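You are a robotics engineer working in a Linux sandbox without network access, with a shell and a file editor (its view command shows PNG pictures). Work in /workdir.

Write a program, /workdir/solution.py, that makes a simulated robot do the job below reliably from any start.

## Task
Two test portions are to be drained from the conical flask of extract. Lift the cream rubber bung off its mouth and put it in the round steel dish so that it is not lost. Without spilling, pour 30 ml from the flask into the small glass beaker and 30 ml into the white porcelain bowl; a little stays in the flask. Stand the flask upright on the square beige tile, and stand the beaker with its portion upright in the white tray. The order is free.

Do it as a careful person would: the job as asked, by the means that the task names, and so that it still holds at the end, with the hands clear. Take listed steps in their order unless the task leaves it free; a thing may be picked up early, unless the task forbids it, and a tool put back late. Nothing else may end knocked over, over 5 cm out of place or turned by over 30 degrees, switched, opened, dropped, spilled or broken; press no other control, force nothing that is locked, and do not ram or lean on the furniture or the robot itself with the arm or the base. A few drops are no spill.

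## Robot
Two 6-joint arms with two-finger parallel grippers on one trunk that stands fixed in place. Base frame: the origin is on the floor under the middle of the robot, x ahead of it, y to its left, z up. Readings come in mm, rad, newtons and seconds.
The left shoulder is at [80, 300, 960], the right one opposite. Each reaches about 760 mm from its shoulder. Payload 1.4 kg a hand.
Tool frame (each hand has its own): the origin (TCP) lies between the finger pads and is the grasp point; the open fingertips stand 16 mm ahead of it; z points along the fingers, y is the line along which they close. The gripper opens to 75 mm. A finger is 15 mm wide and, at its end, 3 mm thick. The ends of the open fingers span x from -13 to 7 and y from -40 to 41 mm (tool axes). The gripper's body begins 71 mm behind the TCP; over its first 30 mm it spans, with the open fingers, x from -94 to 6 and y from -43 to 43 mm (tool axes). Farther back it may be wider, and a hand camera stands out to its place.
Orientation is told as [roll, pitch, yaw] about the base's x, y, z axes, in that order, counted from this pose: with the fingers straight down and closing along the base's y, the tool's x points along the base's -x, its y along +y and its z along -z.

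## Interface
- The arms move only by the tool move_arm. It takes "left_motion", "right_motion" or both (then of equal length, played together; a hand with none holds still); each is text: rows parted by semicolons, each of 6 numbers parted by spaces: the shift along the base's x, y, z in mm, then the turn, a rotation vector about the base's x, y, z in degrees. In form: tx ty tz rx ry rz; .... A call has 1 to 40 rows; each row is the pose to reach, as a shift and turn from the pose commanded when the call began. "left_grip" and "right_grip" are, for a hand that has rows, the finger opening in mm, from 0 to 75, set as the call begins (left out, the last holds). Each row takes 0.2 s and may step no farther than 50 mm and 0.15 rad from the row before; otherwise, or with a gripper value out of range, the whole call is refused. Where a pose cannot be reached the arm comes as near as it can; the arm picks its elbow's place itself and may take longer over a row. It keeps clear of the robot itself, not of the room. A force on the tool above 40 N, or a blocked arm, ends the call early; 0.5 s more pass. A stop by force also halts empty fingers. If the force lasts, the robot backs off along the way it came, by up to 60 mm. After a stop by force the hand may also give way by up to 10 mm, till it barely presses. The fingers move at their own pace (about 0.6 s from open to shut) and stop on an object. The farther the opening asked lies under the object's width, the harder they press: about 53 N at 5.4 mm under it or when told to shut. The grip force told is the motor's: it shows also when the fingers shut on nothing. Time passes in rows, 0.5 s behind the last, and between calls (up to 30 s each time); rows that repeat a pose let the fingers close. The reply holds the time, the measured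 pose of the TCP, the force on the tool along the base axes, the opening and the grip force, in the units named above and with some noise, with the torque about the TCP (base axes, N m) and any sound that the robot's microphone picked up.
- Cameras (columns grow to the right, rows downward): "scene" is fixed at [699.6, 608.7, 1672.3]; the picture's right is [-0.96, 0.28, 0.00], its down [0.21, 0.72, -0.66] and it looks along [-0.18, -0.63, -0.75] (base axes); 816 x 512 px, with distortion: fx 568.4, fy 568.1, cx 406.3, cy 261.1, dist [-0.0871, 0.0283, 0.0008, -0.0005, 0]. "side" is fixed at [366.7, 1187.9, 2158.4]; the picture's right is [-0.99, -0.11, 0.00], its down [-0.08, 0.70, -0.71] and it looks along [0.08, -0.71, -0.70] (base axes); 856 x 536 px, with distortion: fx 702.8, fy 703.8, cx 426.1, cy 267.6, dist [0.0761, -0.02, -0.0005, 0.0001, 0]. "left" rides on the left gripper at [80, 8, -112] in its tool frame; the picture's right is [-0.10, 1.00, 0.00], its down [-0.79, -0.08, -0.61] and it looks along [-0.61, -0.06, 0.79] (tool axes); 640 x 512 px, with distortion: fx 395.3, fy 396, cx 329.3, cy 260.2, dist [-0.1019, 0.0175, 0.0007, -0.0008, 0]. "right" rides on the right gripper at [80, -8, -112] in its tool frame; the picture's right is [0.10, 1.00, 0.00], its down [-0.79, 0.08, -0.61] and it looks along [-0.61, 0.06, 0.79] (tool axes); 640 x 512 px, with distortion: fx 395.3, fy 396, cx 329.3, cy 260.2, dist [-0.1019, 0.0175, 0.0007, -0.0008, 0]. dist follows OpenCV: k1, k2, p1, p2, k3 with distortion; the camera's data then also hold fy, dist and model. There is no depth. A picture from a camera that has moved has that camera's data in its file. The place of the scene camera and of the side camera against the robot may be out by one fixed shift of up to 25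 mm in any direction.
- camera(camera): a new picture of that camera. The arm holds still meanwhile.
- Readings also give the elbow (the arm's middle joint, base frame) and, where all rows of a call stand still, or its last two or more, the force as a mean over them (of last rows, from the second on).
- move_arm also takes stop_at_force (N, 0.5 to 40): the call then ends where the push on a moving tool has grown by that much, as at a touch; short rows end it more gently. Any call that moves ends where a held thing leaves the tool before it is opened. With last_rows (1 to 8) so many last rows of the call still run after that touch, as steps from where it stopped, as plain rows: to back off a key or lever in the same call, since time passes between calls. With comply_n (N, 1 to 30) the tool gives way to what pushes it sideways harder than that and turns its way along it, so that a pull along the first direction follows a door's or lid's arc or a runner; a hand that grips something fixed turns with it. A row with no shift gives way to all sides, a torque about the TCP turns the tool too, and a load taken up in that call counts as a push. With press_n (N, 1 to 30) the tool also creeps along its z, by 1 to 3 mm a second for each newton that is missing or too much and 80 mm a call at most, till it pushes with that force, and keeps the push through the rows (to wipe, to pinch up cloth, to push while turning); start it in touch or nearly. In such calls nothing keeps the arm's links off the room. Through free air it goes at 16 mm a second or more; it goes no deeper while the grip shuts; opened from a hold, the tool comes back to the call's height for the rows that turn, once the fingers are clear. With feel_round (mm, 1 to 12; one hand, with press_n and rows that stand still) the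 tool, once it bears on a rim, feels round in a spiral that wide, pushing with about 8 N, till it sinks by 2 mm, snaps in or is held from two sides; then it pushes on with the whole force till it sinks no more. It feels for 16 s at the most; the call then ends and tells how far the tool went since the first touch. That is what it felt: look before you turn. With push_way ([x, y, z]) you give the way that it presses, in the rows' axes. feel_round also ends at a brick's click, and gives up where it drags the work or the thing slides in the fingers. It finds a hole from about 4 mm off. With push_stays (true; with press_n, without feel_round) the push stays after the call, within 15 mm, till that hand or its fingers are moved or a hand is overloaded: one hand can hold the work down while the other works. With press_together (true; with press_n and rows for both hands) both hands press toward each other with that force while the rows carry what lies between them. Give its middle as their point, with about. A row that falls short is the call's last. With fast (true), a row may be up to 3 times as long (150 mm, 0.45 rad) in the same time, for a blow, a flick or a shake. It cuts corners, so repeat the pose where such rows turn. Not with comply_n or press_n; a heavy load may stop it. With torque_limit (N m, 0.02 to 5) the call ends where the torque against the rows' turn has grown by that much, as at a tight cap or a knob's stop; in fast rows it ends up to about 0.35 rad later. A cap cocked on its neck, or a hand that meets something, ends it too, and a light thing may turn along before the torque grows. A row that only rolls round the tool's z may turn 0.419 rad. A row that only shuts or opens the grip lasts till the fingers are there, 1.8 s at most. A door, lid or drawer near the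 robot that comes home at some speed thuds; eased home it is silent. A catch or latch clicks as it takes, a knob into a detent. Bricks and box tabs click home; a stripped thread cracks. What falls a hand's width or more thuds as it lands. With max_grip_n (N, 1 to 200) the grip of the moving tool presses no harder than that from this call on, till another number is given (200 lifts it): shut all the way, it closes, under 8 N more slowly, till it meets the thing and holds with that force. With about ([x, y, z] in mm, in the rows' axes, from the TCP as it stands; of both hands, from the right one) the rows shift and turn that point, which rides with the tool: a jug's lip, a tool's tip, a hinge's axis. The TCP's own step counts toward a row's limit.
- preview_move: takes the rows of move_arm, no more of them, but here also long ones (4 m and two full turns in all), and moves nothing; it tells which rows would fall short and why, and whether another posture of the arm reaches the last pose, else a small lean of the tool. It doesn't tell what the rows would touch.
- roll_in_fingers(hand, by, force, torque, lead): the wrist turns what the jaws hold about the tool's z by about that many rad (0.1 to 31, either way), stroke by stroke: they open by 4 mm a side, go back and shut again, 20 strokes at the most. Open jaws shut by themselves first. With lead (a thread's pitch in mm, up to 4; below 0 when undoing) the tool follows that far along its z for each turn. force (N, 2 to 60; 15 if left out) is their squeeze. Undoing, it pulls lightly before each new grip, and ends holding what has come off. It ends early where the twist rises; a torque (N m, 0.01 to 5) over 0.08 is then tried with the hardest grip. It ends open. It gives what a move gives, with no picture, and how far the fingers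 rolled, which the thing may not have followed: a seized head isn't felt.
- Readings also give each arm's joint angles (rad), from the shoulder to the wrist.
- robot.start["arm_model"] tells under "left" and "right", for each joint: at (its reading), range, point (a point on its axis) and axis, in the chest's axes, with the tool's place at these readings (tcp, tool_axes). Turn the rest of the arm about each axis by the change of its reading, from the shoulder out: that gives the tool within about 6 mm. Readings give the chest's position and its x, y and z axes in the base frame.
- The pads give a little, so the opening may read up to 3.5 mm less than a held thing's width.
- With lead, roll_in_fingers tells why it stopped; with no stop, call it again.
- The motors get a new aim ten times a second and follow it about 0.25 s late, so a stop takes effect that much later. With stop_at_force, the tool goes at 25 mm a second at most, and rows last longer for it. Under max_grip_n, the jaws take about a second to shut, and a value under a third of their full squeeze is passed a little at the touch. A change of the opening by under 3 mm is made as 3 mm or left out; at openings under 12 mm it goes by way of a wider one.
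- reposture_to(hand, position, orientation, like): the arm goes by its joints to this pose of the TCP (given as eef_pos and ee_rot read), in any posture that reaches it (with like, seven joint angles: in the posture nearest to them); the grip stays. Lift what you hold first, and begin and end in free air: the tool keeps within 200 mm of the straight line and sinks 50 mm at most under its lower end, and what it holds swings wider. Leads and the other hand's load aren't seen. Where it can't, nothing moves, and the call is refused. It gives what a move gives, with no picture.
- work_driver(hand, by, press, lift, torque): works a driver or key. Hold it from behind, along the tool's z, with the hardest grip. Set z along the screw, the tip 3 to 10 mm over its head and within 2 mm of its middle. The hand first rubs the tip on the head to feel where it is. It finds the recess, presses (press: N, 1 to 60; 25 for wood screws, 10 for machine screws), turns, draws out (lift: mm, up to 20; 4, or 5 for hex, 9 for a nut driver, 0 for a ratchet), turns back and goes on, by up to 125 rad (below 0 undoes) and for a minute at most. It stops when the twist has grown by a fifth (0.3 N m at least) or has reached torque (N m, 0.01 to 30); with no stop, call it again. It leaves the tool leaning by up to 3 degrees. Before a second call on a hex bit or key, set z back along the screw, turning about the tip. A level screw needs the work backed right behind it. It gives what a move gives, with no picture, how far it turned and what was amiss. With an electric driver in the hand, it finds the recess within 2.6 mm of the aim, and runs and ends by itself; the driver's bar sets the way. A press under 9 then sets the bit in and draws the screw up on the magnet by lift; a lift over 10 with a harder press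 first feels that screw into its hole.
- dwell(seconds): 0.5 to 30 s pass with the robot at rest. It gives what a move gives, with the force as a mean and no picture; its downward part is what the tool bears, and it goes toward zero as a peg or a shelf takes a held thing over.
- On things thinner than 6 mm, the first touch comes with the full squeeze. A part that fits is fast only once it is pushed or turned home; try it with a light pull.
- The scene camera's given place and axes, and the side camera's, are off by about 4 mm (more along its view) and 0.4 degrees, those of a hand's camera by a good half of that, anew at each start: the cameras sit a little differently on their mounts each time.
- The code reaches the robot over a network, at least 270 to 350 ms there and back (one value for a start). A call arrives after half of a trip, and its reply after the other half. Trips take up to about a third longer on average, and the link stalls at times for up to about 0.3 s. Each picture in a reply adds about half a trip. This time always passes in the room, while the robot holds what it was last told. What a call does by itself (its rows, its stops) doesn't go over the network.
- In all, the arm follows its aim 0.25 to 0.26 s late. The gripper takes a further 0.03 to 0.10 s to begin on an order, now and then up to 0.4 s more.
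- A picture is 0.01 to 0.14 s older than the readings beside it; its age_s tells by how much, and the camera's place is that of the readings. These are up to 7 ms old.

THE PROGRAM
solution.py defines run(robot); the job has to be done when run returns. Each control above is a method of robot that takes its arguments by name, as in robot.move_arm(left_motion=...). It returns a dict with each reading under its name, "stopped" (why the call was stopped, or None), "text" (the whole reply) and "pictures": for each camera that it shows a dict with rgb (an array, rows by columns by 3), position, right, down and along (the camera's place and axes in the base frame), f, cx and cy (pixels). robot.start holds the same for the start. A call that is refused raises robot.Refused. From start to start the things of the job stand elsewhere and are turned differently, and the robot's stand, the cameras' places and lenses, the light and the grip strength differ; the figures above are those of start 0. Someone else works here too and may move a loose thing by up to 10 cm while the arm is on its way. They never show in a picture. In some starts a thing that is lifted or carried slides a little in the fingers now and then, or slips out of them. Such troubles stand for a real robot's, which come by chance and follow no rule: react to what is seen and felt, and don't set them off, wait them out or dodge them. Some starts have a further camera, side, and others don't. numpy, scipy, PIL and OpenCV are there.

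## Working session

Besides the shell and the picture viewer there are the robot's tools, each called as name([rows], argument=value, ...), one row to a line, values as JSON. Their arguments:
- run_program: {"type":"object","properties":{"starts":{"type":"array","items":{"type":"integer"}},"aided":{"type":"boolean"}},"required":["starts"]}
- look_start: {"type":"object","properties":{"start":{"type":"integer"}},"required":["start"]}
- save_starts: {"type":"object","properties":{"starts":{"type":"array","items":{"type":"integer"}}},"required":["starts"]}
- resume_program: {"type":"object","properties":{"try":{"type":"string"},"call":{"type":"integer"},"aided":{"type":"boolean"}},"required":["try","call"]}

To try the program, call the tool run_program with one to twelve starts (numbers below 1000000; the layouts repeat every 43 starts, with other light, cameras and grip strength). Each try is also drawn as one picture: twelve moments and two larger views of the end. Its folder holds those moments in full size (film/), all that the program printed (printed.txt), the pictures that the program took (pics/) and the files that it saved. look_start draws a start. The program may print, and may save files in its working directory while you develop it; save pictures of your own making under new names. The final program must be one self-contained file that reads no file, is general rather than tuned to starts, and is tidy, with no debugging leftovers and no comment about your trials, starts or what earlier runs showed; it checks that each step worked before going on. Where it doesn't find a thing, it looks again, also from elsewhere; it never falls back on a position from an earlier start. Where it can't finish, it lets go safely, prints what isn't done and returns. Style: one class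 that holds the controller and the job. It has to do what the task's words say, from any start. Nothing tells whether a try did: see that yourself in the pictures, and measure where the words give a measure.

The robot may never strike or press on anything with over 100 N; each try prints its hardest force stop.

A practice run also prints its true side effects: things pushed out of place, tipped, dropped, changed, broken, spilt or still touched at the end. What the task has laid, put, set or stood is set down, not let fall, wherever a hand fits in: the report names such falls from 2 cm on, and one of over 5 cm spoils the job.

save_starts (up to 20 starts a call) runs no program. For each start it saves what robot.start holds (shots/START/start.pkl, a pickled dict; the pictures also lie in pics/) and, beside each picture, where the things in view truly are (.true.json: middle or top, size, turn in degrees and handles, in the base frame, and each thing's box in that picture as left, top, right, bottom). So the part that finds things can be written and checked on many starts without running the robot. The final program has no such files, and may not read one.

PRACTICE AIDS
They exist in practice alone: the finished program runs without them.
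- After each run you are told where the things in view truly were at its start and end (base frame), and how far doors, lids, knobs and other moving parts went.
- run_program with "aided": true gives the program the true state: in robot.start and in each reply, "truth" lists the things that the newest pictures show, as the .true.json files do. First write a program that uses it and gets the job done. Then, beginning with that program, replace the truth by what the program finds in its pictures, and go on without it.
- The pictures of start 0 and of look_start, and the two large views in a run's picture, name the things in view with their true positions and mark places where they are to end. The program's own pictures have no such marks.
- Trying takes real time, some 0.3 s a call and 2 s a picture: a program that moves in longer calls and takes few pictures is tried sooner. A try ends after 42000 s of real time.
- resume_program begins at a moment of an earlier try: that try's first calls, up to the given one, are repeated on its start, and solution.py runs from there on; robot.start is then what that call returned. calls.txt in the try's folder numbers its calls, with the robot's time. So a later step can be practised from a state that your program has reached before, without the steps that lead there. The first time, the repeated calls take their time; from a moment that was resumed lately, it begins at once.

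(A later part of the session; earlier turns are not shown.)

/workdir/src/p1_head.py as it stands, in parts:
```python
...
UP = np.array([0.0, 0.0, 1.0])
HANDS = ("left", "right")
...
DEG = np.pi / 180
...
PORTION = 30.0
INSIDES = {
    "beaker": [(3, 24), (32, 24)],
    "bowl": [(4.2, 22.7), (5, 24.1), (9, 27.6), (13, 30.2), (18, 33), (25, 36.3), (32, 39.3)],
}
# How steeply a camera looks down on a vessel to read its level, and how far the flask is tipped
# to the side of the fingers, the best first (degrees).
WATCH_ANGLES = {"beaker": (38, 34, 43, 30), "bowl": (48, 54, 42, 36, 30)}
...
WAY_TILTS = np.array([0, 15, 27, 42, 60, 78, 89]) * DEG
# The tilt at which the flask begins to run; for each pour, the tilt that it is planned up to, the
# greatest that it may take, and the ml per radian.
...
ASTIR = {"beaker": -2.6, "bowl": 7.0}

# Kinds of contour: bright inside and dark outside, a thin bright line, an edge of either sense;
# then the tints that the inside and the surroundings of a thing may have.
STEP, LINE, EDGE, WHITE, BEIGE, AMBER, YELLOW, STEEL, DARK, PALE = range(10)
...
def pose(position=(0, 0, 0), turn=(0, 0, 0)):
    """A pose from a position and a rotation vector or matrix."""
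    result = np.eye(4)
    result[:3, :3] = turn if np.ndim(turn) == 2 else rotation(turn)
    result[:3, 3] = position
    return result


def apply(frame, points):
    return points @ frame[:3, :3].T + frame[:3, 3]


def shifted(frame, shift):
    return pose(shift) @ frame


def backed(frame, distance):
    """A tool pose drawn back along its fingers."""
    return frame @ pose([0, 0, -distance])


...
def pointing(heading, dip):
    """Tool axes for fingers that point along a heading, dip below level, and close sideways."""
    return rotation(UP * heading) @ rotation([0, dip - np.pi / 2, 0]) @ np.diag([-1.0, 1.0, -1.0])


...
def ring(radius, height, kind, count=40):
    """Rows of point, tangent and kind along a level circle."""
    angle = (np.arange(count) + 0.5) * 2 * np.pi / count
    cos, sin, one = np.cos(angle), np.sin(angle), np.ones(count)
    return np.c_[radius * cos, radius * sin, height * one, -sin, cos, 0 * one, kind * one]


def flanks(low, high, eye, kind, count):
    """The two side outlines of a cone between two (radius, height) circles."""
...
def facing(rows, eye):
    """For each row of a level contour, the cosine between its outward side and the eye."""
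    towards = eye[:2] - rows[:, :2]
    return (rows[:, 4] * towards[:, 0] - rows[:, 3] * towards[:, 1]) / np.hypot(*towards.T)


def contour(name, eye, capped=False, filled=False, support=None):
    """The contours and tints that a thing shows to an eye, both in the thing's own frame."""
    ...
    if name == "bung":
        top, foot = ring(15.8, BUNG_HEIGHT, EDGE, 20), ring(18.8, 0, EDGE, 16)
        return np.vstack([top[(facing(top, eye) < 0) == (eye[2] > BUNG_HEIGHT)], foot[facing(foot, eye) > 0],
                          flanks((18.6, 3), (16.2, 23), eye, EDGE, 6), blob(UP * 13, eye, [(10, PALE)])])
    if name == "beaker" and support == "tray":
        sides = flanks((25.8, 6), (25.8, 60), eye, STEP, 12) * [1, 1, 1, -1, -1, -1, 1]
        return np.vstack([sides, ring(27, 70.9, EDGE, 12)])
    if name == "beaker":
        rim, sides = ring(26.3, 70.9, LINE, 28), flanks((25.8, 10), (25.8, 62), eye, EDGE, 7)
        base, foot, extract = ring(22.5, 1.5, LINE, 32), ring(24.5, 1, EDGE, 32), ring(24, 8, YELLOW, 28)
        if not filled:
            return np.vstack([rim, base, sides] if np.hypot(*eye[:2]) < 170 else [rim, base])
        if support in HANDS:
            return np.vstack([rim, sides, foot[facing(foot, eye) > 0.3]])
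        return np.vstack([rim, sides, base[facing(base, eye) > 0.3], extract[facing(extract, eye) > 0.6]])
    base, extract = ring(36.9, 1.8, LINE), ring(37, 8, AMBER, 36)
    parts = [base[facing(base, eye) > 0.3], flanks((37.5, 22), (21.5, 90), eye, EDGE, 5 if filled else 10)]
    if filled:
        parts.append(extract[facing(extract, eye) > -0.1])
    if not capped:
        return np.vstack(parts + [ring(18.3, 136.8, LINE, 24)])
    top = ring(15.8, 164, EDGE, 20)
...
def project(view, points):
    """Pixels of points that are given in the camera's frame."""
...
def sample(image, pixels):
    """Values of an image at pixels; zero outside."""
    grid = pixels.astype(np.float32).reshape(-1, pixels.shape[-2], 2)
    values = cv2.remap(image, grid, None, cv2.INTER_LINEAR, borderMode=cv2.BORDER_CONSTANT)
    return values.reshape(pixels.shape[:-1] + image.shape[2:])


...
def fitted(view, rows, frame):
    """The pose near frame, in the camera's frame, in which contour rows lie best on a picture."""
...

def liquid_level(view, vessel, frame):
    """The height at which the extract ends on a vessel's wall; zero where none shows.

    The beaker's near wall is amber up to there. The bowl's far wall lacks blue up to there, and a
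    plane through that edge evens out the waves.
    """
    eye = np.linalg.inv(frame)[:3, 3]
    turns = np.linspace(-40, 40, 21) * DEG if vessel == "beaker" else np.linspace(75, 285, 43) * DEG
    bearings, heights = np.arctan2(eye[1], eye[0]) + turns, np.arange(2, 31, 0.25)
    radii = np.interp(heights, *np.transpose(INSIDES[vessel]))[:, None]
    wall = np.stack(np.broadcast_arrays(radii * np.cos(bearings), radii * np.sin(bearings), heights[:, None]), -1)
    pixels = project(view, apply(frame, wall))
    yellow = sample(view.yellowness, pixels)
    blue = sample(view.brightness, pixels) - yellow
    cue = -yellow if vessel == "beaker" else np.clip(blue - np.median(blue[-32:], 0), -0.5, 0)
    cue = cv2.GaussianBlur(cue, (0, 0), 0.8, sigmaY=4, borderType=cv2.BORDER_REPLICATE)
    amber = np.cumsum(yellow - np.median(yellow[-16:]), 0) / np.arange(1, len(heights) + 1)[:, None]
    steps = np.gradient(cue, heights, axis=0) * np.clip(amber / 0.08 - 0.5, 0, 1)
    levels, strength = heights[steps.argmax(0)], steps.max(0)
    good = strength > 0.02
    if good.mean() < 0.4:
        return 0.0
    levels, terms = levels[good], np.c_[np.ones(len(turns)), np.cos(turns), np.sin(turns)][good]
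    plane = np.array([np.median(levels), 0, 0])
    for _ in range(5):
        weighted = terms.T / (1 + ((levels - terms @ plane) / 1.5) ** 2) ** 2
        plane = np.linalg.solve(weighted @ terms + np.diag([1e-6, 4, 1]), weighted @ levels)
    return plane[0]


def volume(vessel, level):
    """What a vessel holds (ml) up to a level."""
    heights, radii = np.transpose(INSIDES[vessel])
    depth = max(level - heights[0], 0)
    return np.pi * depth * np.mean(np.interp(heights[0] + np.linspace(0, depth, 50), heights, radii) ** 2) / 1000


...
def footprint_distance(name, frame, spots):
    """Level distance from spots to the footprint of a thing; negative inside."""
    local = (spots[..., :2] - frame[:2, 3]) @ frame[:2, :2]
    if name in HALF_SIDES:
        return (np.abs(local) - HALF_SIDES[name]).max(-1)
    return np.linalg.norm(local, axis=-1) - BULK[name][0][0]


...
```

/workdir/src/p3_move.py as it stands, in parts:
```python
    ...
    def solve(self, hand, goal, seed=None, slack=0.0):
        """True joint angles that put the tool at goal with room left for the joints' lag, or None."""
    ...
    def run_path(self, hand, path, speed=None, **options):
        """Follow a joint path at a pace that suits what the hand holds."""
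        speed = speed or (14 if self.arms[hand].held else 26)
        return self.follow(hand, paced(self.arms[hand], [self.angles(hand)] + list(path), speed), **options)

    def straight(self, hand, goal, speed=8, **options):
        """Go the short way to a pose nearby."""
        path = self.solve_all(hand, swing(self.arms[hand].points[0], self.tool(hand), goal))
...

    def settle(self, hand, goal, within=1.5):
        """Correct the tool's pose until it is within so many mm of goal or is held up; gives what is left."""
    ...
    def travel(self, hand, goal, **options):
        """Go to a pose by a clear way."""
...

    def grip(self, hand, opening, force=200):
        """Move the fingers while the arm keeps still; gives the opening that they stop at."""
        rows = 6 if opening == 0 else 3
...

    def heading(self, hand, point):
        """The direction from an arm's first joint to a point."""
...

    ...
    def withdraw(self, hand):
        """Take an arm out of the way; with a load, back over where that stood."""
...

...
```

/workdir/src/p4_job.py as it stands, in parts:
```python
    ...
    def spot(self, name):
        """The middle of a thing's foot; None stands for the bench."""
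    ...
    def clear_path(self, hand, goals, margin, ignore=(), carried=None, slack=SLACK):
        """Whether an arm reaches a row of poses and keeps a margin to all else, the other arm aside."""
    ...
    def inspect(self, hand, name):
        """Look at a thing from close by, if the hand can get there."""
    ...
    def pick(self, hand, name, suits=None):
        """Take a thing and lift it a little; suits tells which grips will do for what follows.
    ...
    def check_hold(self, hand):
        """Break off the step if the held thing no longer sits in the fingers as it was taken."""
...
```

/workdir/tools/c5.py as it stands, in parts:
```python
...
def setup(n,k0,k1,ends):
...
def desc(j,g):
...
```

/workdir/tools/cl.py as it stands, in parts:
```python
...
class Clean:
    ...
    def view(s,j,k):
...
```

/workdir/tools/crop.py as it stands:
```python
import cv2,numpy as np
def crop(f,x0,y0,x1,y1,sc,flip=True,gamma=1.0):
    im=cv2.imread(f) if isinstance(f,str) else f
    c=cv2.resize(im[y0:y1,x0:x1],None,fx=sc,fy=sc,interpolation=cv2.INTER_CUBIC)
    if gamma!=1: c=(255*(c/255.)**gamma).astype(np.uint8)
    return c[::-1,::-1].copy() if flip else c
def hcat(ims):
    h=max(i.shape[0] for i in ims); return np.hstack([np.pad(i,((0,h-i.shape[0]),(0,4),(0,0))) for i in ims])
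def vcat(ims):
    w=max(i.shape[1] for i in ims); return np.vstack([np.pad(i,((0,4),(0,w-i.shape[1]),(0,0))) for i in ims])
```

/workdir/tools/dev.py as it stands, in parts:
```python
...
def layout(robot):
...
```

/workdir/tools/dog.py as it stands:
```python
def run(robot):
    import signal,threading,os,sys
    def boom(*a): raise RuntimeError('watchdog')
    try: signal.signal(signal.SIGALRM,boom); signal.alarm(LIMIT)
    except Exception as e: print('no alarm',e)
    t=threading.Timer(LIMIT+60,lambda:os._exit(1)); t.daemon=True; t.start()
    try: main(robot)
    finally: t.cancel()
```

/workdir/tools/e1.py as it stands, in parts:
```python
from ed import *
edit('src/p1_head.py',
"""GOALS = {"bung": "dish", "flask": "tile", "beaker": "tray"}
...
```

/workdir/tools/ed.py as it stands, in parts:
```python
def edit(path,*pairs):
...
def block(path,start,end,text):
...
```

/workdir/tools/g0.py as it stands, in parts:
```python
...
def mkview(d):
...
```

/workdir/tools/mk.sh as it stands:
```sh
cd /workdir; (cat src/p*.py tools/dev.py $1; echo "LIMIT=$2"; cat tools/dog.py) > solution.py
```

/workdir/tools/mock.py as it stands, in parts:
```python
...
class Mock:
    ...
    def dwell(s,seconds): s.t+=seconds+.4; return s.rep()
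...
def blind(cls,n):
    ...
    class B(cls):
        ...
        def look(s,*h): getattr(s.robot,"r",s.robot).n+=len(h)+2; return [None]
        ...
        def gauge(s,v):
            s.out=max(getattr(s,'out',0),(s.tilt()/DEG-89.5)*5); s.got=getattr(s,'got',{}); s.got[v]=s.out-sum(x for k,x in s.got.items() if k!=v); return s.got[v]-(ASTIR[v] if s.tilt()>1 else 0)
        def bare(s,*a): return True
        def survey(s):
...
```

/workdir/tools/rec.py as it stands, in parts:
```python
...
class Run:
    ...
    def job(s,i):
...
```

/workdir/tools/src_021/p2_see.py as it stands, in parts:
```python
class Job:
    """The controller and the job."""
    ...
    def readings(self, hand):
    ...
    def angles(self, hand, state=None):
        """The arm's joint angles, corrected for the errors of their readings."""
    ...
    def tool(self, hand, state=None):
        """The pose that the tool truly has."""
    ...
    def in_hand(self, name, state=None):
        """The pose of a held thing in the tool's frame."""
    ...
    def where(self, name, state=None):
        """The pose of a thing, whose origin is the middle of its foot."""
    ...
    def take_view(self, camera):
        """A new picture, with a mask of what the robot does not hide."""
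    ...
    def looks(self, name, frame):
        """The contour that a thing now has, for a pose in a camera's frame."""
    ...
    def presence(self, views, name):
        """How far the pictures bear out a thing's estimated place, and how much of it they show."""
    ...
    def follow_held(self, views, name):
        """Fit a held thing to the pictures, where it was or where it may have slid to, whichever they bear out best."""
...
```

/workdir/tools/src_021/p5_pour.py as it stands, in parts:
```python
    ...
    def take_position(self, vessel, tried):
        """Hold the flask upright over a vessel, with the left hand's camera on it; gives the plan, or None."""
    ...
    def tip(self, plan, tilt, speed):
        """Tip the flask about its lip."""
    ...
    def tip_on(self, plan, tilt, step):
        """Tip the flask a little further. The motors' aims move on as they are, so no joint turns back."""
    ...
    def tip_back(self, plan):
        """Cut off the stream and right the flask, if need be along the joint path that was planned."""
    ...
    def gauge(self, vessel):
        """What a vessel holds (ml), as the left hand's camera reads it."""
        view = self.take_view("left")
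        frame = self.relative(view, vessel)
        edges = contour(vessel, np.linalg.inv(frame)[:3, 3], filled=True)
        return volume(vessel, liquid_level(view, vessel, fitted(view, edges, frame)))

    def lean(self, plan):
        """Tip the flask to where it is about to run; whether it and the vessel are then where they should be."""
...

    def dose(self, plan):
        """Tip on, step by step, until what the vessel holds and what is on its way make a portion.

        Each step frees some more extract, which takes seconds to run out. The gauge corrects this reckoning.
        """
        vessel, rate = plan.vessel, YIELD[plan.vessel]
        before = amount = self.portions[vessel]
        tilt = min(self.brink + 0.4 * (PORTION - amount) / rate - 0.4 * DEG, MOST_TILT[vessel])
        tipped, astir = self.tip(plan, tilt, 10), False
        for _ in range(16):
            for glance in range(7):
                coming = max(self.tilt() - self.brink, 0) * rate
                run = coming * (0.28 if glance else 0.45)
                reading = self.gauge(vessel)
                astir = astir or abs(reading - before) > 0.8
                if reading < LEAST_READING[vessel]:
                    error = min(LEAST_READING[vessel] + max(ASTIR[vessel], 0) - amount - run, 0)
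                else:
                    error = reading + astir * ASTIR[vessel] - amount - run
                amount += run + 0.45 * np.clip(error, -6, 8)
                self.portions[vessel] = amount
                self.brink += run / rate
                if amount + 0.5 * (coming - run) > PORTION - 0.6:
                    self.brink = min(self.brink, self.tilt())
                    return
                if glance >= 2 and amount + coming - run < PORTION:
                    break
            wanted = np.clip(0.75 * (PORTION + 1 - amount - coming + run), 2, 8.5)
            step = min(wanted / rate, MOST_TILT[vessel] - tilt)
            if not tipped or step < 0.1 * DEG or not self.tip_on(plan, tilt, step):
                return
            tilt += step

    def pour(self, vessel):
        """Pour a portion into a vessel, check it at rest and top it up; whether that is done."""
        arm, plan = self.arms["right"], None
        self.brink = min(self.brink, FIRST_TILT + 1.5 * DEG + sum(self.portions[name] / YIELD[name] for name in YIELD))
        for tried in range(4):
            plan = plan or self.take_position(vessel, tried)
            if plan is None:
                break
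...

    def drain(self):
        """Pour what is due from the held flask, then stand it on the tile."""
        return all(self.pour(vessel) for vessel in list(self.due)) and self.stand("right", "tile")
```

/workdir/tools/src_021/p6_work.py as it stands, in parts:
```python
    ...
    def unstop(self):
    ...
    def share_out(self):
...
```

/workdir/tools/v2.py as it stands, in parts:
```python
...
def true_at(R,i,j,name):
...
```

View /workdir/view/a.png

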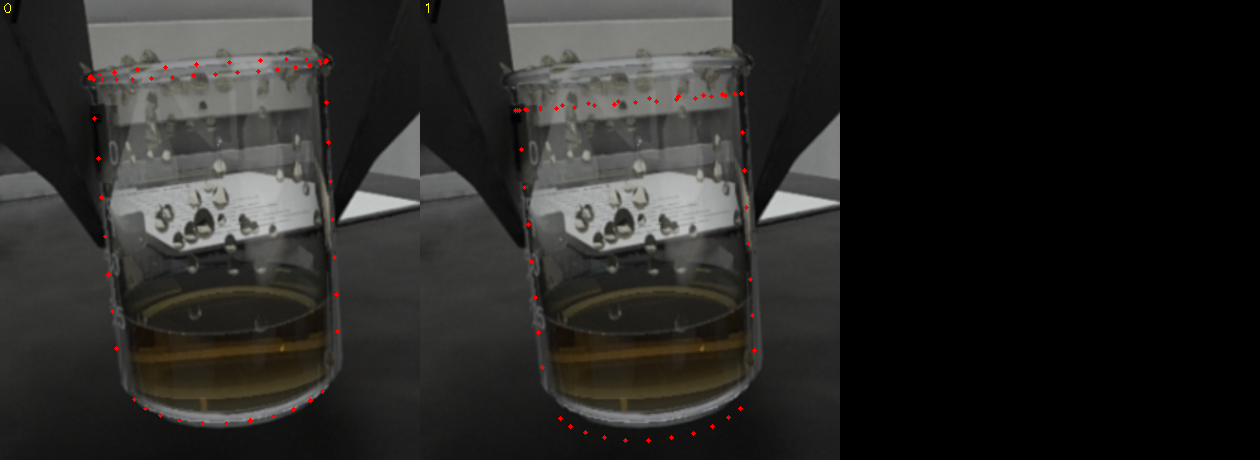

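```bash
cd /workdir/tools; cat > q14.py <<'E'
from rec import *
from v2 import true_at
import c5
G=Job.looks.__globals__; old=G['contour']
def variant(k):
    def f(name,eye,capped=False,filled=False,support=None):
        if name=='beaker' and support in HANDS and k and filled:
            rim=ring(26.3,70.9,LINE,(28,14,14)[k-1]); foot=ring(24.5,(1,1,.5)[k-1],EDGE,(32,48,48)[k-1]); ex=np.vstack([ring(24,h,YELLOW,16) for h in (5,13)])
            return np.vstack([rim,foot[facing(foot,eye)>0.3],flanks((25.8,10),(25.8,62),eye,EDGE,7),ex[facing(ex,eye)>.6]])
        return old(name,eye,capped,filled,support)
    return f
if sys.argv[1]=='c':
    for k in range(4):
        G['contour']=variant(k)
        for a in ((42,197,203),(40,293,302),(17827,416,422)):
            R,j,V=c5.setup(*a,0); j.follow_held(V[-1:],'beaker'); print(k,a[0],c5.desc(j,j.in_hand('beaker')),'%.2f'%j.presence(V[-1:],'beaker')[0],end=' | ')
        print()
    sys.exit()
for r in sys.argv[1:]:
    R=Run(r); S=R.snaps
    for i,x in enumerate(S):
        if x['camera']=='scene' and x['job']['arms']['left'].held=='beaker' and x['job']['portions']['beaker']>8:
            out=[]; j=R.job(i); V=[j.take_view(c) for c in j.fixed+['left']]; T=true_at(R,i+len(V)-1,j,'beaker')
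            for k in range(4):
                G['contour']=variant(k)
                for dz in (0,16):
                    j=R.job(i); j.anchor['beaker']=j.anchor['beaker']@pose(UP*dz)
                    j.follow_held(V,'beaker'); e=apply(j.where('beaker'),UP*36)-T
                    out.append('%.2f %2d,%2d'%(j.presence(V,'beaker')[0],np.linalg.norm(e),np.degrees(np.arccos(j.where('beaker')[2,2]))))
                out.append('|')
            print(r[1:3],r[9:],i,'T' if footprint_distance('tray',j.where('tray'),j.spot('beaker'))<0 else ' ',*out,flush=True)
E
export OMP_NUM_THREADS=1 OPENBLAS_NUM_THREADS=1
(timeout 500 python q14.py c; timeout 400 python q14.py 020_start{142,154,197,98,99} 019_start{44,51}) > /tmp/a.txt 2>&1 & timeout 550 python q14.py 019_start{65,71,74,76,80} 017_start{55,56,64,69} > /tmp/b.txt 2>&1; wait; cat /tmp/a.txt /tmp/b.txt
```

```text
0 42 [-5.  0.  7.] -0 0.51 | 0 40 [-5. -0. 26.] 2 0.50 | 0 17827 [-2. -0. 23.] 13 0.51 | 
1 42 [0. 0. 0.] 1 0.43 | 1 40 [-13.  -0.  22.] -5 0.58 | 1 17827 [-4.  0. 23.] 14 0.52 | 
2 42 [0. 0. 1.] 0 0.59 | 2 40 [ 2. -0. 23.] 11 0.68 | 2 17827 [-2.  0.  0.] 1 0.52 | 
3 42 [-1.  0.  1.] 0 0.59 | 3 40 [ 1. -0. 23.] 11 0.67 | 3 17827 [-4. -0. 14.] 8 0.62 | 
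20 142 156   0.63  1, 0 0.67  5, 6 | 0.47  1, 1 0.58  4, 6 | 0.59  1, 0 0.64  2, 5 | 0.59  2, 0 0.65  2, 5 |
20 142 159 T 0.48  3, 5 0.48  3, 5 | 0.26  2, 0 0.19 15, 0 | 0.46  4, 5 0.50  3, 5 | 0.47  2, 6 0.50  2, 5 |
20 142 163 T 0.55  3, 5 0.55  3, 5 | 0.54  3, 5 0.51  2, 5 | 0.61  3, 5 0.61  3, 5 | 0.61  3, 5 0.57  2, 5 |
20 154 191   0.59  1, 0 0.63  1, 3 | 0.65  1, 1 0.64  1, 3 | 0.74  1, 2 0.74  1, 2 | 0.76  1, 1 0.75  1, 2 |
20 154 194 T 0.68  6, 3 0.67  8,18 | 0.47  6, 3 0.46  6, 4 | 0.53 14,10 0.53 13, 9 | 0.55 13,10 0.55 14,10 |
20 154 198 T 0.65  4, 5 0.67  3, 5 | 0.21 15, 1 -0.02 34, 1 | 0.29 14, 1 0.02 30, 1 | 0.30 15, 1 0.06 28, 1 |
20 154 201   0.79  3, 6 0.79  3, 6 | 0.77  3, 6 0.77  3, 6 | 0.81  3, 6 0.81  3, 6 | 0.83  4, 6 0.83  3, 6 |
20 154 205 T 0.68  6, 6 0.78  7, 1 | 0.59  6, 9 0.67  8, 1 | 0.69 12, 5 0.68 10, 4 | 0.69 11, 5 0.70 13, 6 |
20 154 209 T 0.70  9, 1 0.74  7, 1 | 0.59  7, 7 0.59  7, 7 | 0.60  4, 1 0.60  4, 1 | 0.61  4, 2 0.60  4, 2 |
20 197 198   0.60  3, 0 0.62  4, 7 | 0.44  3, 0 0.51  3, 8 | 0.53  2, 1 0.60  2, 9 | 0.53  2, 1 0.57  2, 7 |
20 197 201 T 0.51  2, 8 0.52  1, 1 | 0.46  2, 8 0.46  2, 7 | 0.54  2, 1 0.58  4,13 | 0.54  1, 1 0.58  3,13 |
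20 197 205 T 0.42  0, 1 0.46  1, 8 | 0.37  0, 1 0.43  1, 7 | 0.48  0, 1 0.53  1,11 | 0.55  1, 6 0.54  1, 6 |
20 98 131   0.61  3, 1 0.68  5, 7 | 0.48  3, 1 0.58  5, 7 | 0.57  3, 1 0.66  5, 8 | 0.57  2, 0 0.67  4, 8 |
20 98 134 T 0.51  4, 0 0.52  5, 8 | 0.55  4, 0 0.56  4, 0 | 0.68  4, 0 0.70  6, 8 | 0.70  4, 1 0.70  5, 4 |
20 98 138 T 0.56  4, 8 0.52  4, 8 | 0.59  4, 8 0.59  4, 8 | 0.52  3, 0 0.66  4, 8 | 0.53  3, 0 0.68  4, 7 |
20 99 158   0.52  4, 0 0.56  5, 4 | 0.51  4, 0 0.54  5, 4 | 0.64  2, 0 0.66  4, 4 | 0.65  2, 0 0.66  4, 4 |
20 99 161 T 0.21  3, 0 0.11 16, 0 | 0.22  3, 0 0.16 16, 0 | 0.47  3,10 0.24 16, 0 | 0.25  3, 0 0.42  8, 2 |
20 99 165 T 0.23  4, 0 0.10 12, 0 | 0.20  4, 0 0.16 12, 0 | 0.43  3, 5 0.46  2, 5 | 0.43  3, 5 0.46  2, 5 |
19 44 156   0.59  2, 1 0.64  1, 1 | 0.40  2, 1 0.24 11, 0 | 0.48  2, 1 0.46  1,10 | 0.47  2, 1 0.53  3, 8 |
19 44 159 T 0.50  1, 1 0.52  1, 4 | 0.45  1, 1 0.48  1, 5 | 0.56  0, 1 0.61  2, 6 | 0.61  1, 5 0.64  2, 7 |
19 44 163   0.56  1, 0 0.62  1, 1 | 0.38  1, 0 0.30  2, 1 | 0.48  1, 1 0.49  4,15 | 0.50  2, 1 0.48  2,10 |
19 44 167 T 0.54  3, 0 0.53  3,12 | 0.52  3, 0 0.54  3,12 | 0.60  2, 0 0.61  5,13 | 0.60  1, 0 0.62  4,13 |
19 44 171 T 0.49  2, 2 0.45  3, 3 | 0.47  2, 2 0.46  3, 3 | 0.59  2, 2 0.59  5, 4 | 0.58  2, 1 0.58  6, 4 |
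19 51 168   0.58  3, 3 0.59  3, 4 | 0.44  3, 3 0.46  3, 4 | 0.55  3, 0 0.53  3, 9 | 0.54  4, 0 0.58  4, 3 |
19 51 171 T 0.32  3, 0 0.13 15, 0 | 0.34  3, 0 0.17 15, 0 | 0.45  5, 1 0.47  4, 0 | 0.49  2, 5 0.46  3, 9 |
19 51 175 T 0.45  2, 5 0.45  2, 5 | 0.45  2, 5 0.45  2, 5 | 0.54  2, 5 0.54  2, 5 | 0.56  3, 5 0.56  3, 5 |
19 65 152   0.51  5, 1 0.53  6, 7 | 0.49  6, 1 0.53  4, 6 | 0.63  7, 0 0.65  2, 9 | 0.65  5, 0 0.67  5, 8 |
19 65 155 T 0.62  5, 1 0.65  5, 2 | 0.48  4, 1 0.49  4,13 | 0.53  4, 1 0.60  6,12 | 0.62  7, 6 0.60  6, 6 |
19 65 159   0.49  3, 0 0.55  1, 7 | 0.47  3, 0 0.52  1, 7 | 0.60  1, 0 0.67  3,12 | 0.59  2, 0 0.68  3,12 |
19 65 163 T 0.69  1, 1 0.65  6, 6 | 0.59  1, 1 0.60  8, 6 | 0.68  1, 1 0.71  1,13 | 0.67  1, 1 0.71  1,13 |
19 65 167 T 0.49  4, 0 0.52  6, 8 | 0.45  4, 0 0.51  5,12 | 0.53  4, 0 0.61  5,12 | 0.45  4, 0 0.60  6,12 |
19 71 191   0.60  2, 0 0.64  4, 7 | 0.50  2, 0 0.57  4, 7 | 0.60  2, 0 0.61  2, 0 | 0.63  2, 0 0.63  2, 0 |
19 71 194 T 0.37  3, 0 0.24  6, 1 | 0.31  4, 0 0.24  6, 0 | 0.40  4, 0 0.51  2, 8 | 0.43  3, 1 0.49  3, 8 |
19 71 198 T 0.45  1, 8 0.44  1, 8 | 0.45  1, 8 0.45  1, 8 | 0.33  2, 1 0.51  0, 8 | 0.53  1, 8 0.50  1, 8 |
19 74 212   0.61  5, 0 0.67  3,15 | 0.45  5, 0 0.48  7, 0 | 0.58  6, 1 0.61  3,11 | 0.59  5, 1 0.60  6, 1 |
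19 74 215 T 0.48  5, 0 0.54 15,16 | 0.39  5, 0 0.36  9, 1 | 0.52  5, 0 0.50  4, 4 | 0.45  5, 0 0.53  5, 0 |
19 74 219 T 0.45  7, 1 0.52  7, 1 | 0.41  7, 1 0.19 12, 1 | 0.51  7, 1 0.51  7, 1 | 0.47  7, 1 0.47  6, 1 |
19 76 176   0.55  4, 2 0.56  4, 4 | 0.52  4, 2 0.53  4, 4 | 0.60  4, 1 0.68  4, 4 | 0.61  5, 0 0.67  4, 3 |
19 76 179 T 0.44  9, 9 0.48  6, 0 | 0.48  9, 9 0.51  6, 0 | 0.67  8, 1 0.61  8, 0 | 0.67  7, 1 0.68  7, 0 |
19 76 183 T 0.46 10, 3 0.17 16, 1 | 0.48 12, 9 0.51 13, 0 | 0.60  9, 0 0.50  8,11 | 0.61  9, 0 0.51  9,11 |
19 80 162   0.57  1, 4 0.58  1, 4 | 0.60  1, 4 0.49 15, 7 | 0.75  1, 4 0.75  1, 4 | 0.76  1, 4 0.76  1, 4 |
19 80 165 T 0.40  2, 1 0.16 24, 0 | 0.39  2, 1 0.43  2, 2 | 0.46  2, 0 0.55  1,14 | 0.47  1, 0 0.56  2,14 |
19 80 169 T 0.44  3, 4 0.16 10, 1 | 0.28  2, 1 0.21 10, 1 | 0.38  2, 1 0.35 11, 1 | 0.34  2, 1 0.42  4,14 |
17 55 157   0.61  1, 2 0.60  1, 3 | 0.58  2, 2 0.58  1, 3 | 0.68  1, 1 0.69  1, 3 | 0.67  2, 0 0.70  1, 3 |
17 55 160 T 0.56  3, 0 0.50  6,11 | 0.59  4, 0 0.51  6,11 | 0.74  4, 0 0.68  6, 5 | 0.67  4, 0 0.75  4, 1 |
17 55 164 T 0.51  4, 0 0.46  2, 0 | 0.53  4, 0 0.54  4, 0 | 0.65  4, 0 0.65  4, 0 | 0.63  4, 0 0.66  4, 0 |
17 56 238   0.50  2, 0 0.57  2, 5 | 0.52  3, 0 0.58  2, 5 | 0.66  4, 0 0.73  3, 5 | 0.66  5, 1 0.74  2, 4 |
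17 56 241 T 0.46  3, 5 0.43  3, 5 | 0.44  3, 5 0.25 16, 0 | 0.46  3, 0 0.47  3, 6 | 0.46  3, 0 0.45  3, 6 |
17 56 245 T 0.30  1, 0 0.47  2, 6 | 0.13  5, 0 0.21 11, 0 | 0.17  5, 0 0.32 11, 0 | 0.16  5, 0 0.33 11, 0 |
17 64 134   0.62  0, 1 0.60  1, 2 | 0.59  1, 1 0.59  1, 2 | 0.70  0, 1 0.70  0, 2 | 0.72  1, 1 0.72  1, 3 |
17 64 137 T 0.51  4, 1 0.55  4, 1 | 0.46  4, 1 0.49  4, 1 | 0.58  4, 1 0.58  4, 1 | 0.53  4, 0 0.54  4, 1 |
17 64 141 T 0.46  3, 0 0.44  6, 0 | 0.47  3, 0 0.49  2, 0 | 0.56  3, 0 0.53  3, 0 | 0.54  4, 0 0.57  4, 0 |
17 69 160   0.61  0, 3 0.60  1, 5 | 0.51  0, 3 0.47  8, 2 | 0.61  1, 2 0.56  6, 2 | 0.61  1, 1 0.61  7,11 |
17 69 163 T 0.38  2, 1 0.47  1, 1 | 0.32  2, 1 0.44  1, 1 | 0.54  5, 1 0.63  5, 1 | 0.63  5, 1 0.63  5, 1 |
17 69 167 T 0.35  3, 0 0.24 14, 0 | 0.28  3, 0 0.27 14, 0 | 0.48  2, 0 0.42 13, 0 | 0.48  2, 0 0.42 13, 0 |
```

```bash
cd /workdir/tools; python - <<'E'
s=open('q14.py').read()
s=s.replace("(28,14,14)","(14,18,14)").replace("(1,1,.5)","(.5,.5,1)").replace("(32,48,48)","(48,40,48)").replace(",ex[facing(ex,eye)>.6]","")
open('q15.py','w').write(s)
E
export OMP_NUM_THREADS=1 OPENBLAS_NUM_THREADS=1; cat /tmp/a.txt /tmp/b.txt | grep -E '^(20|19|17) ' > /tmp/old.txt
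(timeout 500 python q15.py c; timeout 400 python q15.py 020_start{142,154,197,98,99} 019_start{44,51}) > /tmp/a.txt 2>&1 & timeout 550 python q15.py 019_start{65,71,74,76,80} 017_start{55,56,64,69} > /tmp/b.txt 2>&1; wait; head -4 /tmp/a.txt; cat /tmp/a.txt /tmp/b.txt | grep -E '^(20|19|17) ' > /tmp/new.txt
python - <<'E'
import re,numpy as np
for f in ('old','new'):
    X=np.array([re.findall(r'(-?\d\.\d\d) +(\d+), ?(\d+)',l) for l in open('/tmp/%s.txt'%f)],float)
    print(f,'err',X[...,1].mean(0).round(1),'>8',(X[...,1]>8).sum(0),'tilt',X[...,2].mean(0).round(1),'>7',(X[...,2]>7).sum(0))
E
```

```text
0 42 [-5.  0.  7.] -0 0.51 | 0 40 [-5. -0. 26.] 2 0.50 | 0 17827 [-2. -0. 23.] 13 0.51 | 
1 42 [0. 0. 0.] 1 0.59 | 1 40 [ 2.  0. 21.] 8 0.64 | 1 17827 [-3.  0. 19.] 6 0.63 | 
2 42 [ 2.  0. -0.] 3 0.54 | 2 40 [-13.  -0.  19.] -10 0.59 | 2 17827 [-2. -0. 23.] 14 0.61 | 
3 42 [-4.  0.  7.] 1 0.65 | 3 40 [-5. -0. 26.] 3 0.65 | 3 17827 [-3.  0. 19.] 6 0.63 | 
old err [3.2 5.2 3.5 6.4 3.6 4.8 3.6 4.7] >8 [ 3  8  3 14  4  7  4  6] tilt [2.  4.5 2.1 3.7 1.5 5.7 1.7 5.5] >7 [ 4 10  6  7  2 21  2 17]
new err [3.2 5.2 3.4 3.7 3.3 3.8 3.1 3.6] >8 [3 8 2 3 1 2 0 1] tilt [2.  4.5 2.1 5.  1.6 5.1 1.5 5.1] >7 [ 4 10  3 10  1 12  0 13]
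```

```bash
cd /workdir/tools; python - <<'E'
from ed import *
edit('src/p1_head.py',
'''        rim, sides = ring(26.3, 70.9, LINE, 28), flanks((25.8, 10), (25.8, 62), eye, EDGE, 7)
        base, foot, extract = ring(22.5, 1.5, LINE, 32), ring(24.5, 1, EDGE, 32), ring(24, 8, YELLOW, 28)
''','''        rim, sides = ring(26.3, 70.9, LINE, 28), flanks((25.8, 10), (25.8, 62), eye, EDGE, 7)
        base, foot, extract = ring(22.5, 1.5, LINE, 32), ring(24.5, 0.5, EDGE, 48), ring(24, 8, YELLOW, 28)
''','''return np.vstack([rim, sides, foot[facing''','''return np.vstack([rim[::2], sides, foot[facing''',
'''"beaker": [(3, 24), (32, 24)],''','''"beaker": [(3, 24.5), (32, 24.5)],''',
'''}
# How steeply a camera''','''}
# The heights at which a level is looked for.
LEVELS = np.arange(2, 31, 0.25)
# How steeply a camera''')
block('src/p1_head.py','# The tilt at which the flask begins to run','\n# Kinds of contour','''# The tilt at which the flask begins to run, and the ml that each further radian frees; for each
# pour, the tilt that it is planned up to and the greatest that it may take.
FIRST_TILT, YIELD = 90 * DEG, 6.0 / DEG
LAST_TILT = {"beaker": 98.5 * DEG, "bowl": 104 * DEG}
MOST_TILT = {"beaker": 103 * DEG, "bowl": 108 * DEG}
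# How much more a vessel turns out to hold than it shows under the tipped flask (ml).
UNSEEN = {"beaker": 0.0, "bowl": 2.0}
''')
block('src/p1_head.py','def liquid_level','def volume','''def wall_pixels(view, vessel, frame, turns):
    """Pixels of a vessel's inner wall: a row for each level, a column for each turn from its nearest side."""
    eye = np.linalg.inv(frame)[:3, 3]
    bearings = np.arctan2(eye[1], eye[0]) + turns
    radii = np.interp(LEVELS, *np.transpose(INSIDES[vessel]))[:, None]
    wall = np.stack(np.broadcast_arrays(radii * np.cos(bearings), radii * np.sin(bearings), LEVELS[:, None]), -1)
    return project(view, apply(frame, wall))


def beaker_level(view, frame):
    """The height up to which the beaker's near wall is amber; zero where it is not.

    The white scale on the glass hides some of that, so at each height the yellowest part counts.
    """
    yellow = np.sort(sample(view.yellowness, wall_pixels(view, "beaker", frame, np.linspace(-40, 40, 21) * DEG)))
    profile, low = yellow[:, -8:].mean(1), LEVELS < 15
    peak = profile[low].argmax()
    plain = profile[peak:].min()
    if np.median(yellow[low], 1).max() < plain + 0.08:
        return 0.0
    return LEVELS[peak + np.argmax(profile[peak:] - plain <= 0.4 * (profile[peak] - plain))]


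def bowl_level(view, frame):
    """The height up to which the bowl's far wall lacks blue; zero where it does not.

    A plane through that edge evens out the waves.
    """
    turns = np.linspace(75, 285, 43) * DEG
    pixels = wall_pixels(view, "bowl", frame, turns)
    yellow = sample(view.yellowness, pixels)
    blue = sample(view.brightness, pixels) - yellow
    cue = np.clip(blue - np.median(blue[-32:], 0), -0.5, 0)
    cue = cv2.GaussianBlur(cue, (0, 0), 0.8, sigmaY=4, borderType=cv2.BORDER_REPLICATE)
    amber = np.cumsum(yellow - np.median(yellow[-16:]), 0) / np.arange(1, len(LEVELS) + 1)[:, None]
    steps = np.gradient(cue, LEVELS, axis=0) * np.clip(amber / 0.08 - 0.5, 0, 1)
    levels, strength = LEVELS[steps.argmax(0)], steps.max(0)
    good = strength > 0.02
    if good.mean() < 0.4:
        return 0.0
    levels, terms = levels[good], np.c_[np.ones(len(turns)), np.cos(turns), np.sin(turns)][good]
    plane = np.array([np.median(levels), 0, 0])
    for _ in range(5):
        weighted = terms.T / (1 + ((levels - terms @ plane) / 1.5) ** 2) ** 2
        plane = np.linalg.solve(weighted @ terms + np.diag([1e-6, 4, 1]), weighted @ levels)
    return plane[0]


''')
edit('src/p5_pour.py','''        edges = contour(vessel, np.linalg.inv(frame)[:3, 3], filled=True)
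        return volume(vessel, liquid_level(view, vessel, fitted(view, edges, frame)))
''','''        frame = fitted(view, contour(vessel, np.linalg.inv(frame)[:3, 3], filled=True), frame)
        return volume(vessel, beaker_level(view, frame) if vessel == "beaker" else bowl_level(view, frame))

    def measure(self, vessel):
        """What a vessel holds once the stream has run out and the waves have died down."""
        self.reply = self.robot.dwell(seconds=3)
        return np.median([self.gauge(vessel) for _ in range(3)])
''')
block('src/p5_pour.py','    def dose','    def drain','''    def dose(self, plan):
        """Tip on until the vessel holds a portion, in steps that shrink with what is missing."""
        vessel = plan.vessel
        tilt = min(self.brink + 0.4 * (PORTION - self.portions[vessel]) / YIELD - DEG, MOST_TILT[vessel])
        tipped = self.tip(plan, tilt, 10)
        for _ in range(20):
            self.brink = self.tilt()
            self.portions[vessel] = self.measure(vessel) + UNSEEN[vessel]
            missing = PORTION - self.portions[vessel]
            step = min(np.clip(0.7 * missing, 1.5, 9) / YIELD, MOST_TILT[vessel] - tilt)
            if missing < 0.8 or not tipped or step < 0.1 * DEG or not self.tip_on(plan, tilt, step):
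                return
            tilt += step

    def pour(self, vessel):
        """Pour a portion into a vessel, check it at rest and top it up; whether there is no more to be done."""
        arm, plan = self.arms["right"], None
        for tried in range(4):
            plan = plan or self.take_position(vessel, tried)
            if plan is None:
                break
            before = self.portions[vessel]
            self.brink = np.clip(self.brink, FIRST_TILT, FIRST_TILT + DEG + sum(self.portions.values()) / YIELD)
            try:
                ready = self.lean(plan)
                if ready:
                    self.dose(plan)
            finally:
                if arm.held:
                    arm.weight -= 0.01 * (self.portions[vessel] - before)
                    self.tip_back(plan)
            if not ready:
                plan = None
                continue
            amount = self.portions[vessel] = self.measure(vessel)
            if amount < PORTION - 3:
                self.look("right")
                self.check_hold("right")
            run_dry = amount < before + 1 and self.brink > MOST_TILT[vessel] - 2 * DEG
            if amount >= PORTION - 3 or run_dry:
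                self.due.remove(vessel)
                break
        self.withdraw("left")
        return vessel not in self.due

''')
edit('tools/mock.py','(ASTIR[v] if','(UNSEEN[v] if')
E
cat > x_cal.py <<'E'
def dump(j,hand):
    T=j.tool(hand); h=j.heading(hand,T[:3,3])
    if hand=='right': j.log('go',j.travel(hand,pose([470,-400,1030],pointing(j.heading(hand,[470,-400]),10*DEG))))
    else: j.log('go',j.travel(hand,pose([440,200,960],pointing(j.heading(hand,[440,200]),8*DEG))))
    q=j.angles(hand).copy(); q[5]=2.0+(q-j.readings(hand))[5]; j.run_path(hand,[q],20); j.reply=j.robot.dwell(seconds=10); j.take_view(hand); j.take_view('scene')
def dump_bowl(j):
    for hand in HANDS:
        for dip in (72,64):
            for turn in (0,-20,20,-40,40):
                for s in (1,-1):
                    def goal(): return pose(j.spot('bowl'),UP*(j.heading(hand,j.spot('bowl'))+turn*DEG))@pose([0,s*38.5,28],[-s*24*DEG,0,0])@pose(turn=pointing(0,dip*DEG))
                    if not j.clear_path(hand,[goal(),backed(goal(),70)],8,['bowl','bench']): continue
                    j.inspect(hand,'bowl'); j.grip(hand,26)
                    if not j.travel(hand,backed(goal(),70)): continue
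                    j.look(hand); j.straight(hand,backed(goal(),30)); j.look(hand); j.straight(hand,goal()); j.settle(hand,goal()); j.grip(hand,0,40)
                    T=shifted(j.tool(hand),UP*130); j.straight(hand,T,speed=4); j.take_view(hand)
                    p=[430,200 if hand=='left' else -330,930]; F=pose(p,UP*j.heading(hand,p)); G=pose(turn=[-s*24*DEG,0,0])@pose(turn=pointing(0,dip*DEG))
                    j.log('carry',j.straight(hand,F@G,speed=6)); j.take_view(hand)
                    for a in (30,50,65,75,85,92): j.log('tip',a,j.straight(hand,F@pose([a*.4,0,a*.8],[0,-a*DEG,0])@G,speed=10))
                    j.reply=j.robot.dwell(seconds=10); j.take_view(hand); j.take_view('scene'); return True
def script(j):
    n=layout(j.robot); j.log('layout',n); kind=KIND.get(n,'R')
    def measure(v):
        if j.tilt()>1 and j.portions[v]>12 and v=='bowl': return np.median([j.gauge(v) for _ in range(8)][-3:])
        return Job.measure(j,v)
    j.measure=measure
    j.survey(); j.unstop()
    if kind=='R':
        def drain():
            if all(j.pour(v) for v in list(j.due)): dump(j,'right'); raise StopIteration
        j.drain=drain
        try: j.share_out()
        except StopIteration: pass
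    else:
        j.share_out(); j.withdraw('right')
        if kind=='W': kind+=str(dump_bowl(j))
        else:
            try: j.pick('left','beaker')
            except InterruptedError: pass
            dump(j,'left')
    print(kind,{k:round(float(x),1) for k,x in j.portions.items()})
E
python - <<'E'
for n in (13519, 27499, 10613, 13192, 24494, 60220, 50021, 38793, 14957, 68796, 68854, 20583, 5523, 27804, 12928, 68874, 44852, 43849, 25292, 43764, 83218, 20661, 66135, 1650, 27276, 80285, 74954, 7755, 72551, 72713, 39253): print(n,n%43,end='; ')
E
export OMP_NUM_THREADS=1 OPENBLAS_NUM_THREADS=1; echo; (timeout 500 python m1.py 0 3 4 7 10 14 18 > /tmp/a.txt 2>&1 &  timeout 500 python m1.py 20 22 23 29 34 35 37 > /tmp/b.txt 2>&1; wait); cat /tmp/a.txt /tmp/b.txt
```

```text
13519 17; 27499 22; 10613 35; 13192 34; 24494 27; 60220 20; 50021 12; 38793 7; 14957 36; 68796 39; 68854 11; 20583 29; 5523 19; 27804 26; 12928 28; 68874 31; 44852 3; 43849 32; 25292 8; 43764 33; 83218 13; 20661 21; 66135 1; 1650 16; 27276 14; 80285 4; 74954 5; 7755 15; 72551 10; 72713 0; 39253 37; 
 0 Rbu>dish arr0s (108,5,18) be(60,25,10|d349 e37 f0.09) bo(40,55,5|d299 e35 f0.19) Rfl>tile Lbe>tray done, with 30 ml in the beaker and 29 ml in the bowl  sim 278 real 4
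 3 Rbu>dish arr0s (108,5,18) be(70,12,14|d349 e38 f0.09) bo(50,40,7|d349 e47 f0.09) Rfl>tile Lbe>tray done, with 30 ml in the beaker and 30 ml in the bowl  sim 272 real 5
 4 Rbu>dish arr1s (108,5,26) be(40,55,7|d349 e33 f0.14) bo(40,55,6|d349 e35 f0.24) Rfl>tile Lbe>tray done, with 30 ml in the beaker and 30 ml in the bowl  sim 282 real 6
 7 Rbu>dish arr0s (108,5,26) be(50,25,10|d419 e37 f0.16) bo(40,55,11|d349 e29 f0.29) Rfl>tile Lbe>tray done, with 30 ml in the beaker and 30 ml in the bowl  sim 273 real 5
10 Rbu>dish arr0s (108,5,18) be(40,40,5|d349 e38 f0.09) bo(50,40,7|d349 e47 f0.09) Rfl>tile Lbe>tray done, with 30 ml in the beaker and 30 ml in the bowl  sim 277 real 3
14 Rbu>dish arr0s (108,5,26) be(60,25,12|d349 e37 f0.09) bo(50,40,10|d349 e35 f0.24) Rfl>tile Lbe>tray done, with 30 ml in the beaker and 29 ml in the bowl  sim 278 real 5
18 Rbu>dish arr0s (108,5,18) be(60,12,10|d349 e37 f0.09) bo(40,55,5|d299 e36 f0.19) Rfl>tile Lbe>tray done, with 30 ml in the beaker and 30 ml in the bowl  sim 277 real 3
20 Rbu>dish arr0s (108,5,18) be(60,25,10|d349 e37 f0.09) bo(50,55,7|d349 e47 f0.09) Rfl>tile Lbe>tray done, with 30 ml in the beaker and 30 ml in the bowl  sim 276 real 4
22 Rbu>dish arr0s (108,5,26) be(40,40,7|d349 e33 f0.14) bo(50,55,10|d349 e47 f0.09) Rfl>tile Lbe>tray done, with 30 ml in the beaker and 30 ml in the bowl  sim 279 real 3
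23 Lbe>[580, 135] (108,5,18) Lfl>[708, 34] arr14s Rbu>dish arr0s (108,5,18) be(60,12,10|d350 e33 f0.14) bo(50,55,7|d349 e47 f0.09) Rfl>tile Lbe>tray done, with 30 ml in the beaker and 29 ml in the bowl  sim 362 real 19
29 Rbu>dish arr0s (108,5,18) be(40,40,5|d349 e37 f0.09) bo(40,55,5|d349 e41 f0.19) Rfl>tile Lbe>tray done, with 30 ml in the beaker and 30 ml in the bowl  sim 281 real 4
34 Rbu>dish arr0s (108,5,18) be(40,40,5|d349 e37 f0.09) bo(50,40,7|d349 e48 f0.09) Rfl>tile Lbe>tray done, with 30 ml in the beaker and 30 ml in the bowl  sim 277 real 3
35 Lbe>[604, 110] (109,6,10) Lfl>[531, -92] arr21s Rbu>dish arr1s (108,5,18) be(70,12,14|d349 e37 f0.09) bo(60,40,10|d349 e41 f0.19) Rfl>tile Lbe>tray done, with 30 ml in the beaker and 29 ml in the bowl  sim 364 real 29
37 Rbu>dish arr0s (108,5,26) be(40,55,7|d349 e33 f0.14) bo(50,55,10|d299 e35 f0.19) Rfl>tile Lbe>tray done, with 30 ml in the beaker and 30 ml in the bowl  sim 282 real 5
```

```bash
cd /workdir; echo "KIND={0:'W',3:'W',10:'W',20:'W',34:'W',18:'B',9:'B',14:'B'}" >> tools/x_cal.py; bash tools/mk.sh tools/x_cal.py 8000; cat tools/mockrun.py; export OMP_NUM_THREADS=1 OPENBLAS_NUM_THREADS=1; cd tools; for n in 0 3 10 20 34 18 29 37; do timeout 200 python mockrun.py $n 2>&1 | grep -E ' (carry|go|tip [0-9]+) (True|False)|^[WRB]|Error' | sed 's/^.*p[0-9]* *//' | tr '\n' ';'; echo; done
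```

```text
from mock import *
import mock
for n in map(int,sys.argv[1:]):
    g={}; exec(compile(open('/workdir/solution.py').read(),'solution.py','exec'),g); mock.ASTIR=g['ASTIR']; g['WRAP']=lambda c:blind(c,n); os.makedirs('/tmp/mock',exist_ok=True); os.chdir('/tmp/mock')
    r=Mock(n); t=time.time(); g['main'](r); print('MOCK',n,'sim %d pics %d calls %d real %d'%(r.t,r.n,r.calls,time.time()-t))
KeyError: 'ASTIR';
KeyError: 'ASTIR';
KeyError: 'ASTIR';
KeyError: 'ASTIR';
KeyError: 'ASTIR';
KeyError: 'ASTIR';
KeyError: 'ASTIR';
KeyError: 'ASTIR';
```

```bash
cd /workdir/tools; sed -i "s/mock.ASTIR=g\['ASTIR'\]; //" mockrun.py; export OMP_NUM_THREADS=1 OPENBLAS_NUM_THREADS=1; for n in 0 3 10 20 34 18 29 37; do timeout 200 python mockrun.py $n 2>&1 | tail -3 | tr '\n' ' '; grep -E ' (carry|go|tip [0-9]+) (True|False)|Error' /tmp/mock/log.txt | sed 's/^.* p[0-9][0-9]* *//' | tr '\n' ';'; echo; done
python - <<'E'
from g0 import *
for w in ('021_start69404','021_start42','021_start29086','021_start28217'):
    print(w,[round(volume('beaker',beaker_level(mkview(d),d['frame'])),1) for d in D if d['name']==w and d['rest'] and d['ves']=='beaker'],[round(volume('bowl',bowl_level(mkview(d),d['frame'])),1) for d in D if d['name']==w and d['rest'] and d['ves']=='bowl'])
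E
```

```text
WTrue {'beaker': 30.2, 'bowl': 29.3} MOCK 0 sim 278 pics 95 calls 70 real 4 carry True;tip 30 True;tip 50 True;tip 65 True;tip 75 True;tip 85 False;tip 92 False;
WTrue {'beaker': 29.9, 'bowl': 29.6} MOCK 3 sim 271 pics 95 calls 70 real 5 carry True;tip 30 True;tip 50 True;tip 65 True;tip 75 True;tip 85 False;tip 92 False;
WTrue {'beaker': 29.8, 'bowl': 29.6} MOCK 10 sim 277 pics 95 calls 70 real 3 carry True;tip 30 True;tip 50 True;tip 65 True;tip 75 True;tip 85 False;tip 92 False;
WTrue {'beaker': 29.9, 'bowl': 29.6} MOCK 20 sim 275 pics 95 calls 70 real 4 carry True;tip 30 True;tip 50 True;tip 65 True;tip 75 True;tip 85 False;tip 92 False;
WTrue {'beaker': 29.8, 'bowl': 29.6} MOCK 34 sim 276 pics 95 calls 70 real 3 carry True;tip 30 True;tip 50 True;tip 65 True;tip 75 True;tip 85 False;tip 92 False;
B {'beaker': 30.1, 'bowl': 29.7} MOCK 18 sim 263 pics 99 calls 67 real 3 go True;
R {'beaker': 29.8, 'bowl': 29.6} MOCK 29 sim 221 pics 74 calls 53 real 3 go True;
R {'beaker': 30.0, 'bowl': 29.6} MOCK 37 sim 222 pics 74 calls 52 real 4 go True;
021_start69404 [np.float64(28.8), np.float64(28.8), np.float64(28.8)] [np.float64(31.8), np.float64(31.7), np.float64(31.7)]
021_start42 [np.float64(35.8), np.float64(36.3), np.float64(35.8)] [np.float64(34.1), np.float64(33.9), np.float64(33.9)]
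021_start29086 [np.float64(37.7), np.float64(37.7), np.float64(38.2), np.float64(37.7), np.float64(37.7), np.float64(38.2), np.float64(38.2), np.float64(38.2), np.float64(38.2), np.float64(39.6), np.float64(39.6), np.float64(40.1)] [np.float64(29.6), np.float64(29.7), np.float64(29.5)]
021_start28217 [np.float64(34.4), np.float64(34.9), np.float64(34.4)] [np.float64(31.1), np.float64(31.2), np.float64(31.2)]
```

```bash
cd /workdir; sed -i 's/pose(\[a\*.4,0,a\*.8\]/pose([a*.5,0,a*2.0]/' tools/x_cal.py; bash tools/mk.sh tools/x_cal.py 8000; cd tools; export OMP_NUM_THREADS=1 OPENBLAS_NUM_THREADS=1; for n in 0 20; do timeout 200 python mockrun.py $n 2>&1 | tail -3 | tr '\n' ' '; grep -E ' (carry|go|tip [0-9]+) (True|False)|Error' /tmp/mock/log.txt | sed 's/^.* p[0-9][0-9]* *//' | tr '\n' ';'; echo; done
```

```text
WTrue {'beaker': 30.2, 'bowl': 29.3} MOCK 0 sim 284 pics 95 calls 72 real 4 carry True;tip 30 True;tip 50 True;tip 65 True;tip 75 True;tip 85 True;tip 92 True;
WTrue {'beaker': 29.9, 'bowl': 29.6} MOCK 20 sim 281 pics 95 calls 72 real 4 carry True;tip 30 True;tip 50 True;tip 65 True;tip 75 True;tip 85 True;tip 92 True;
```

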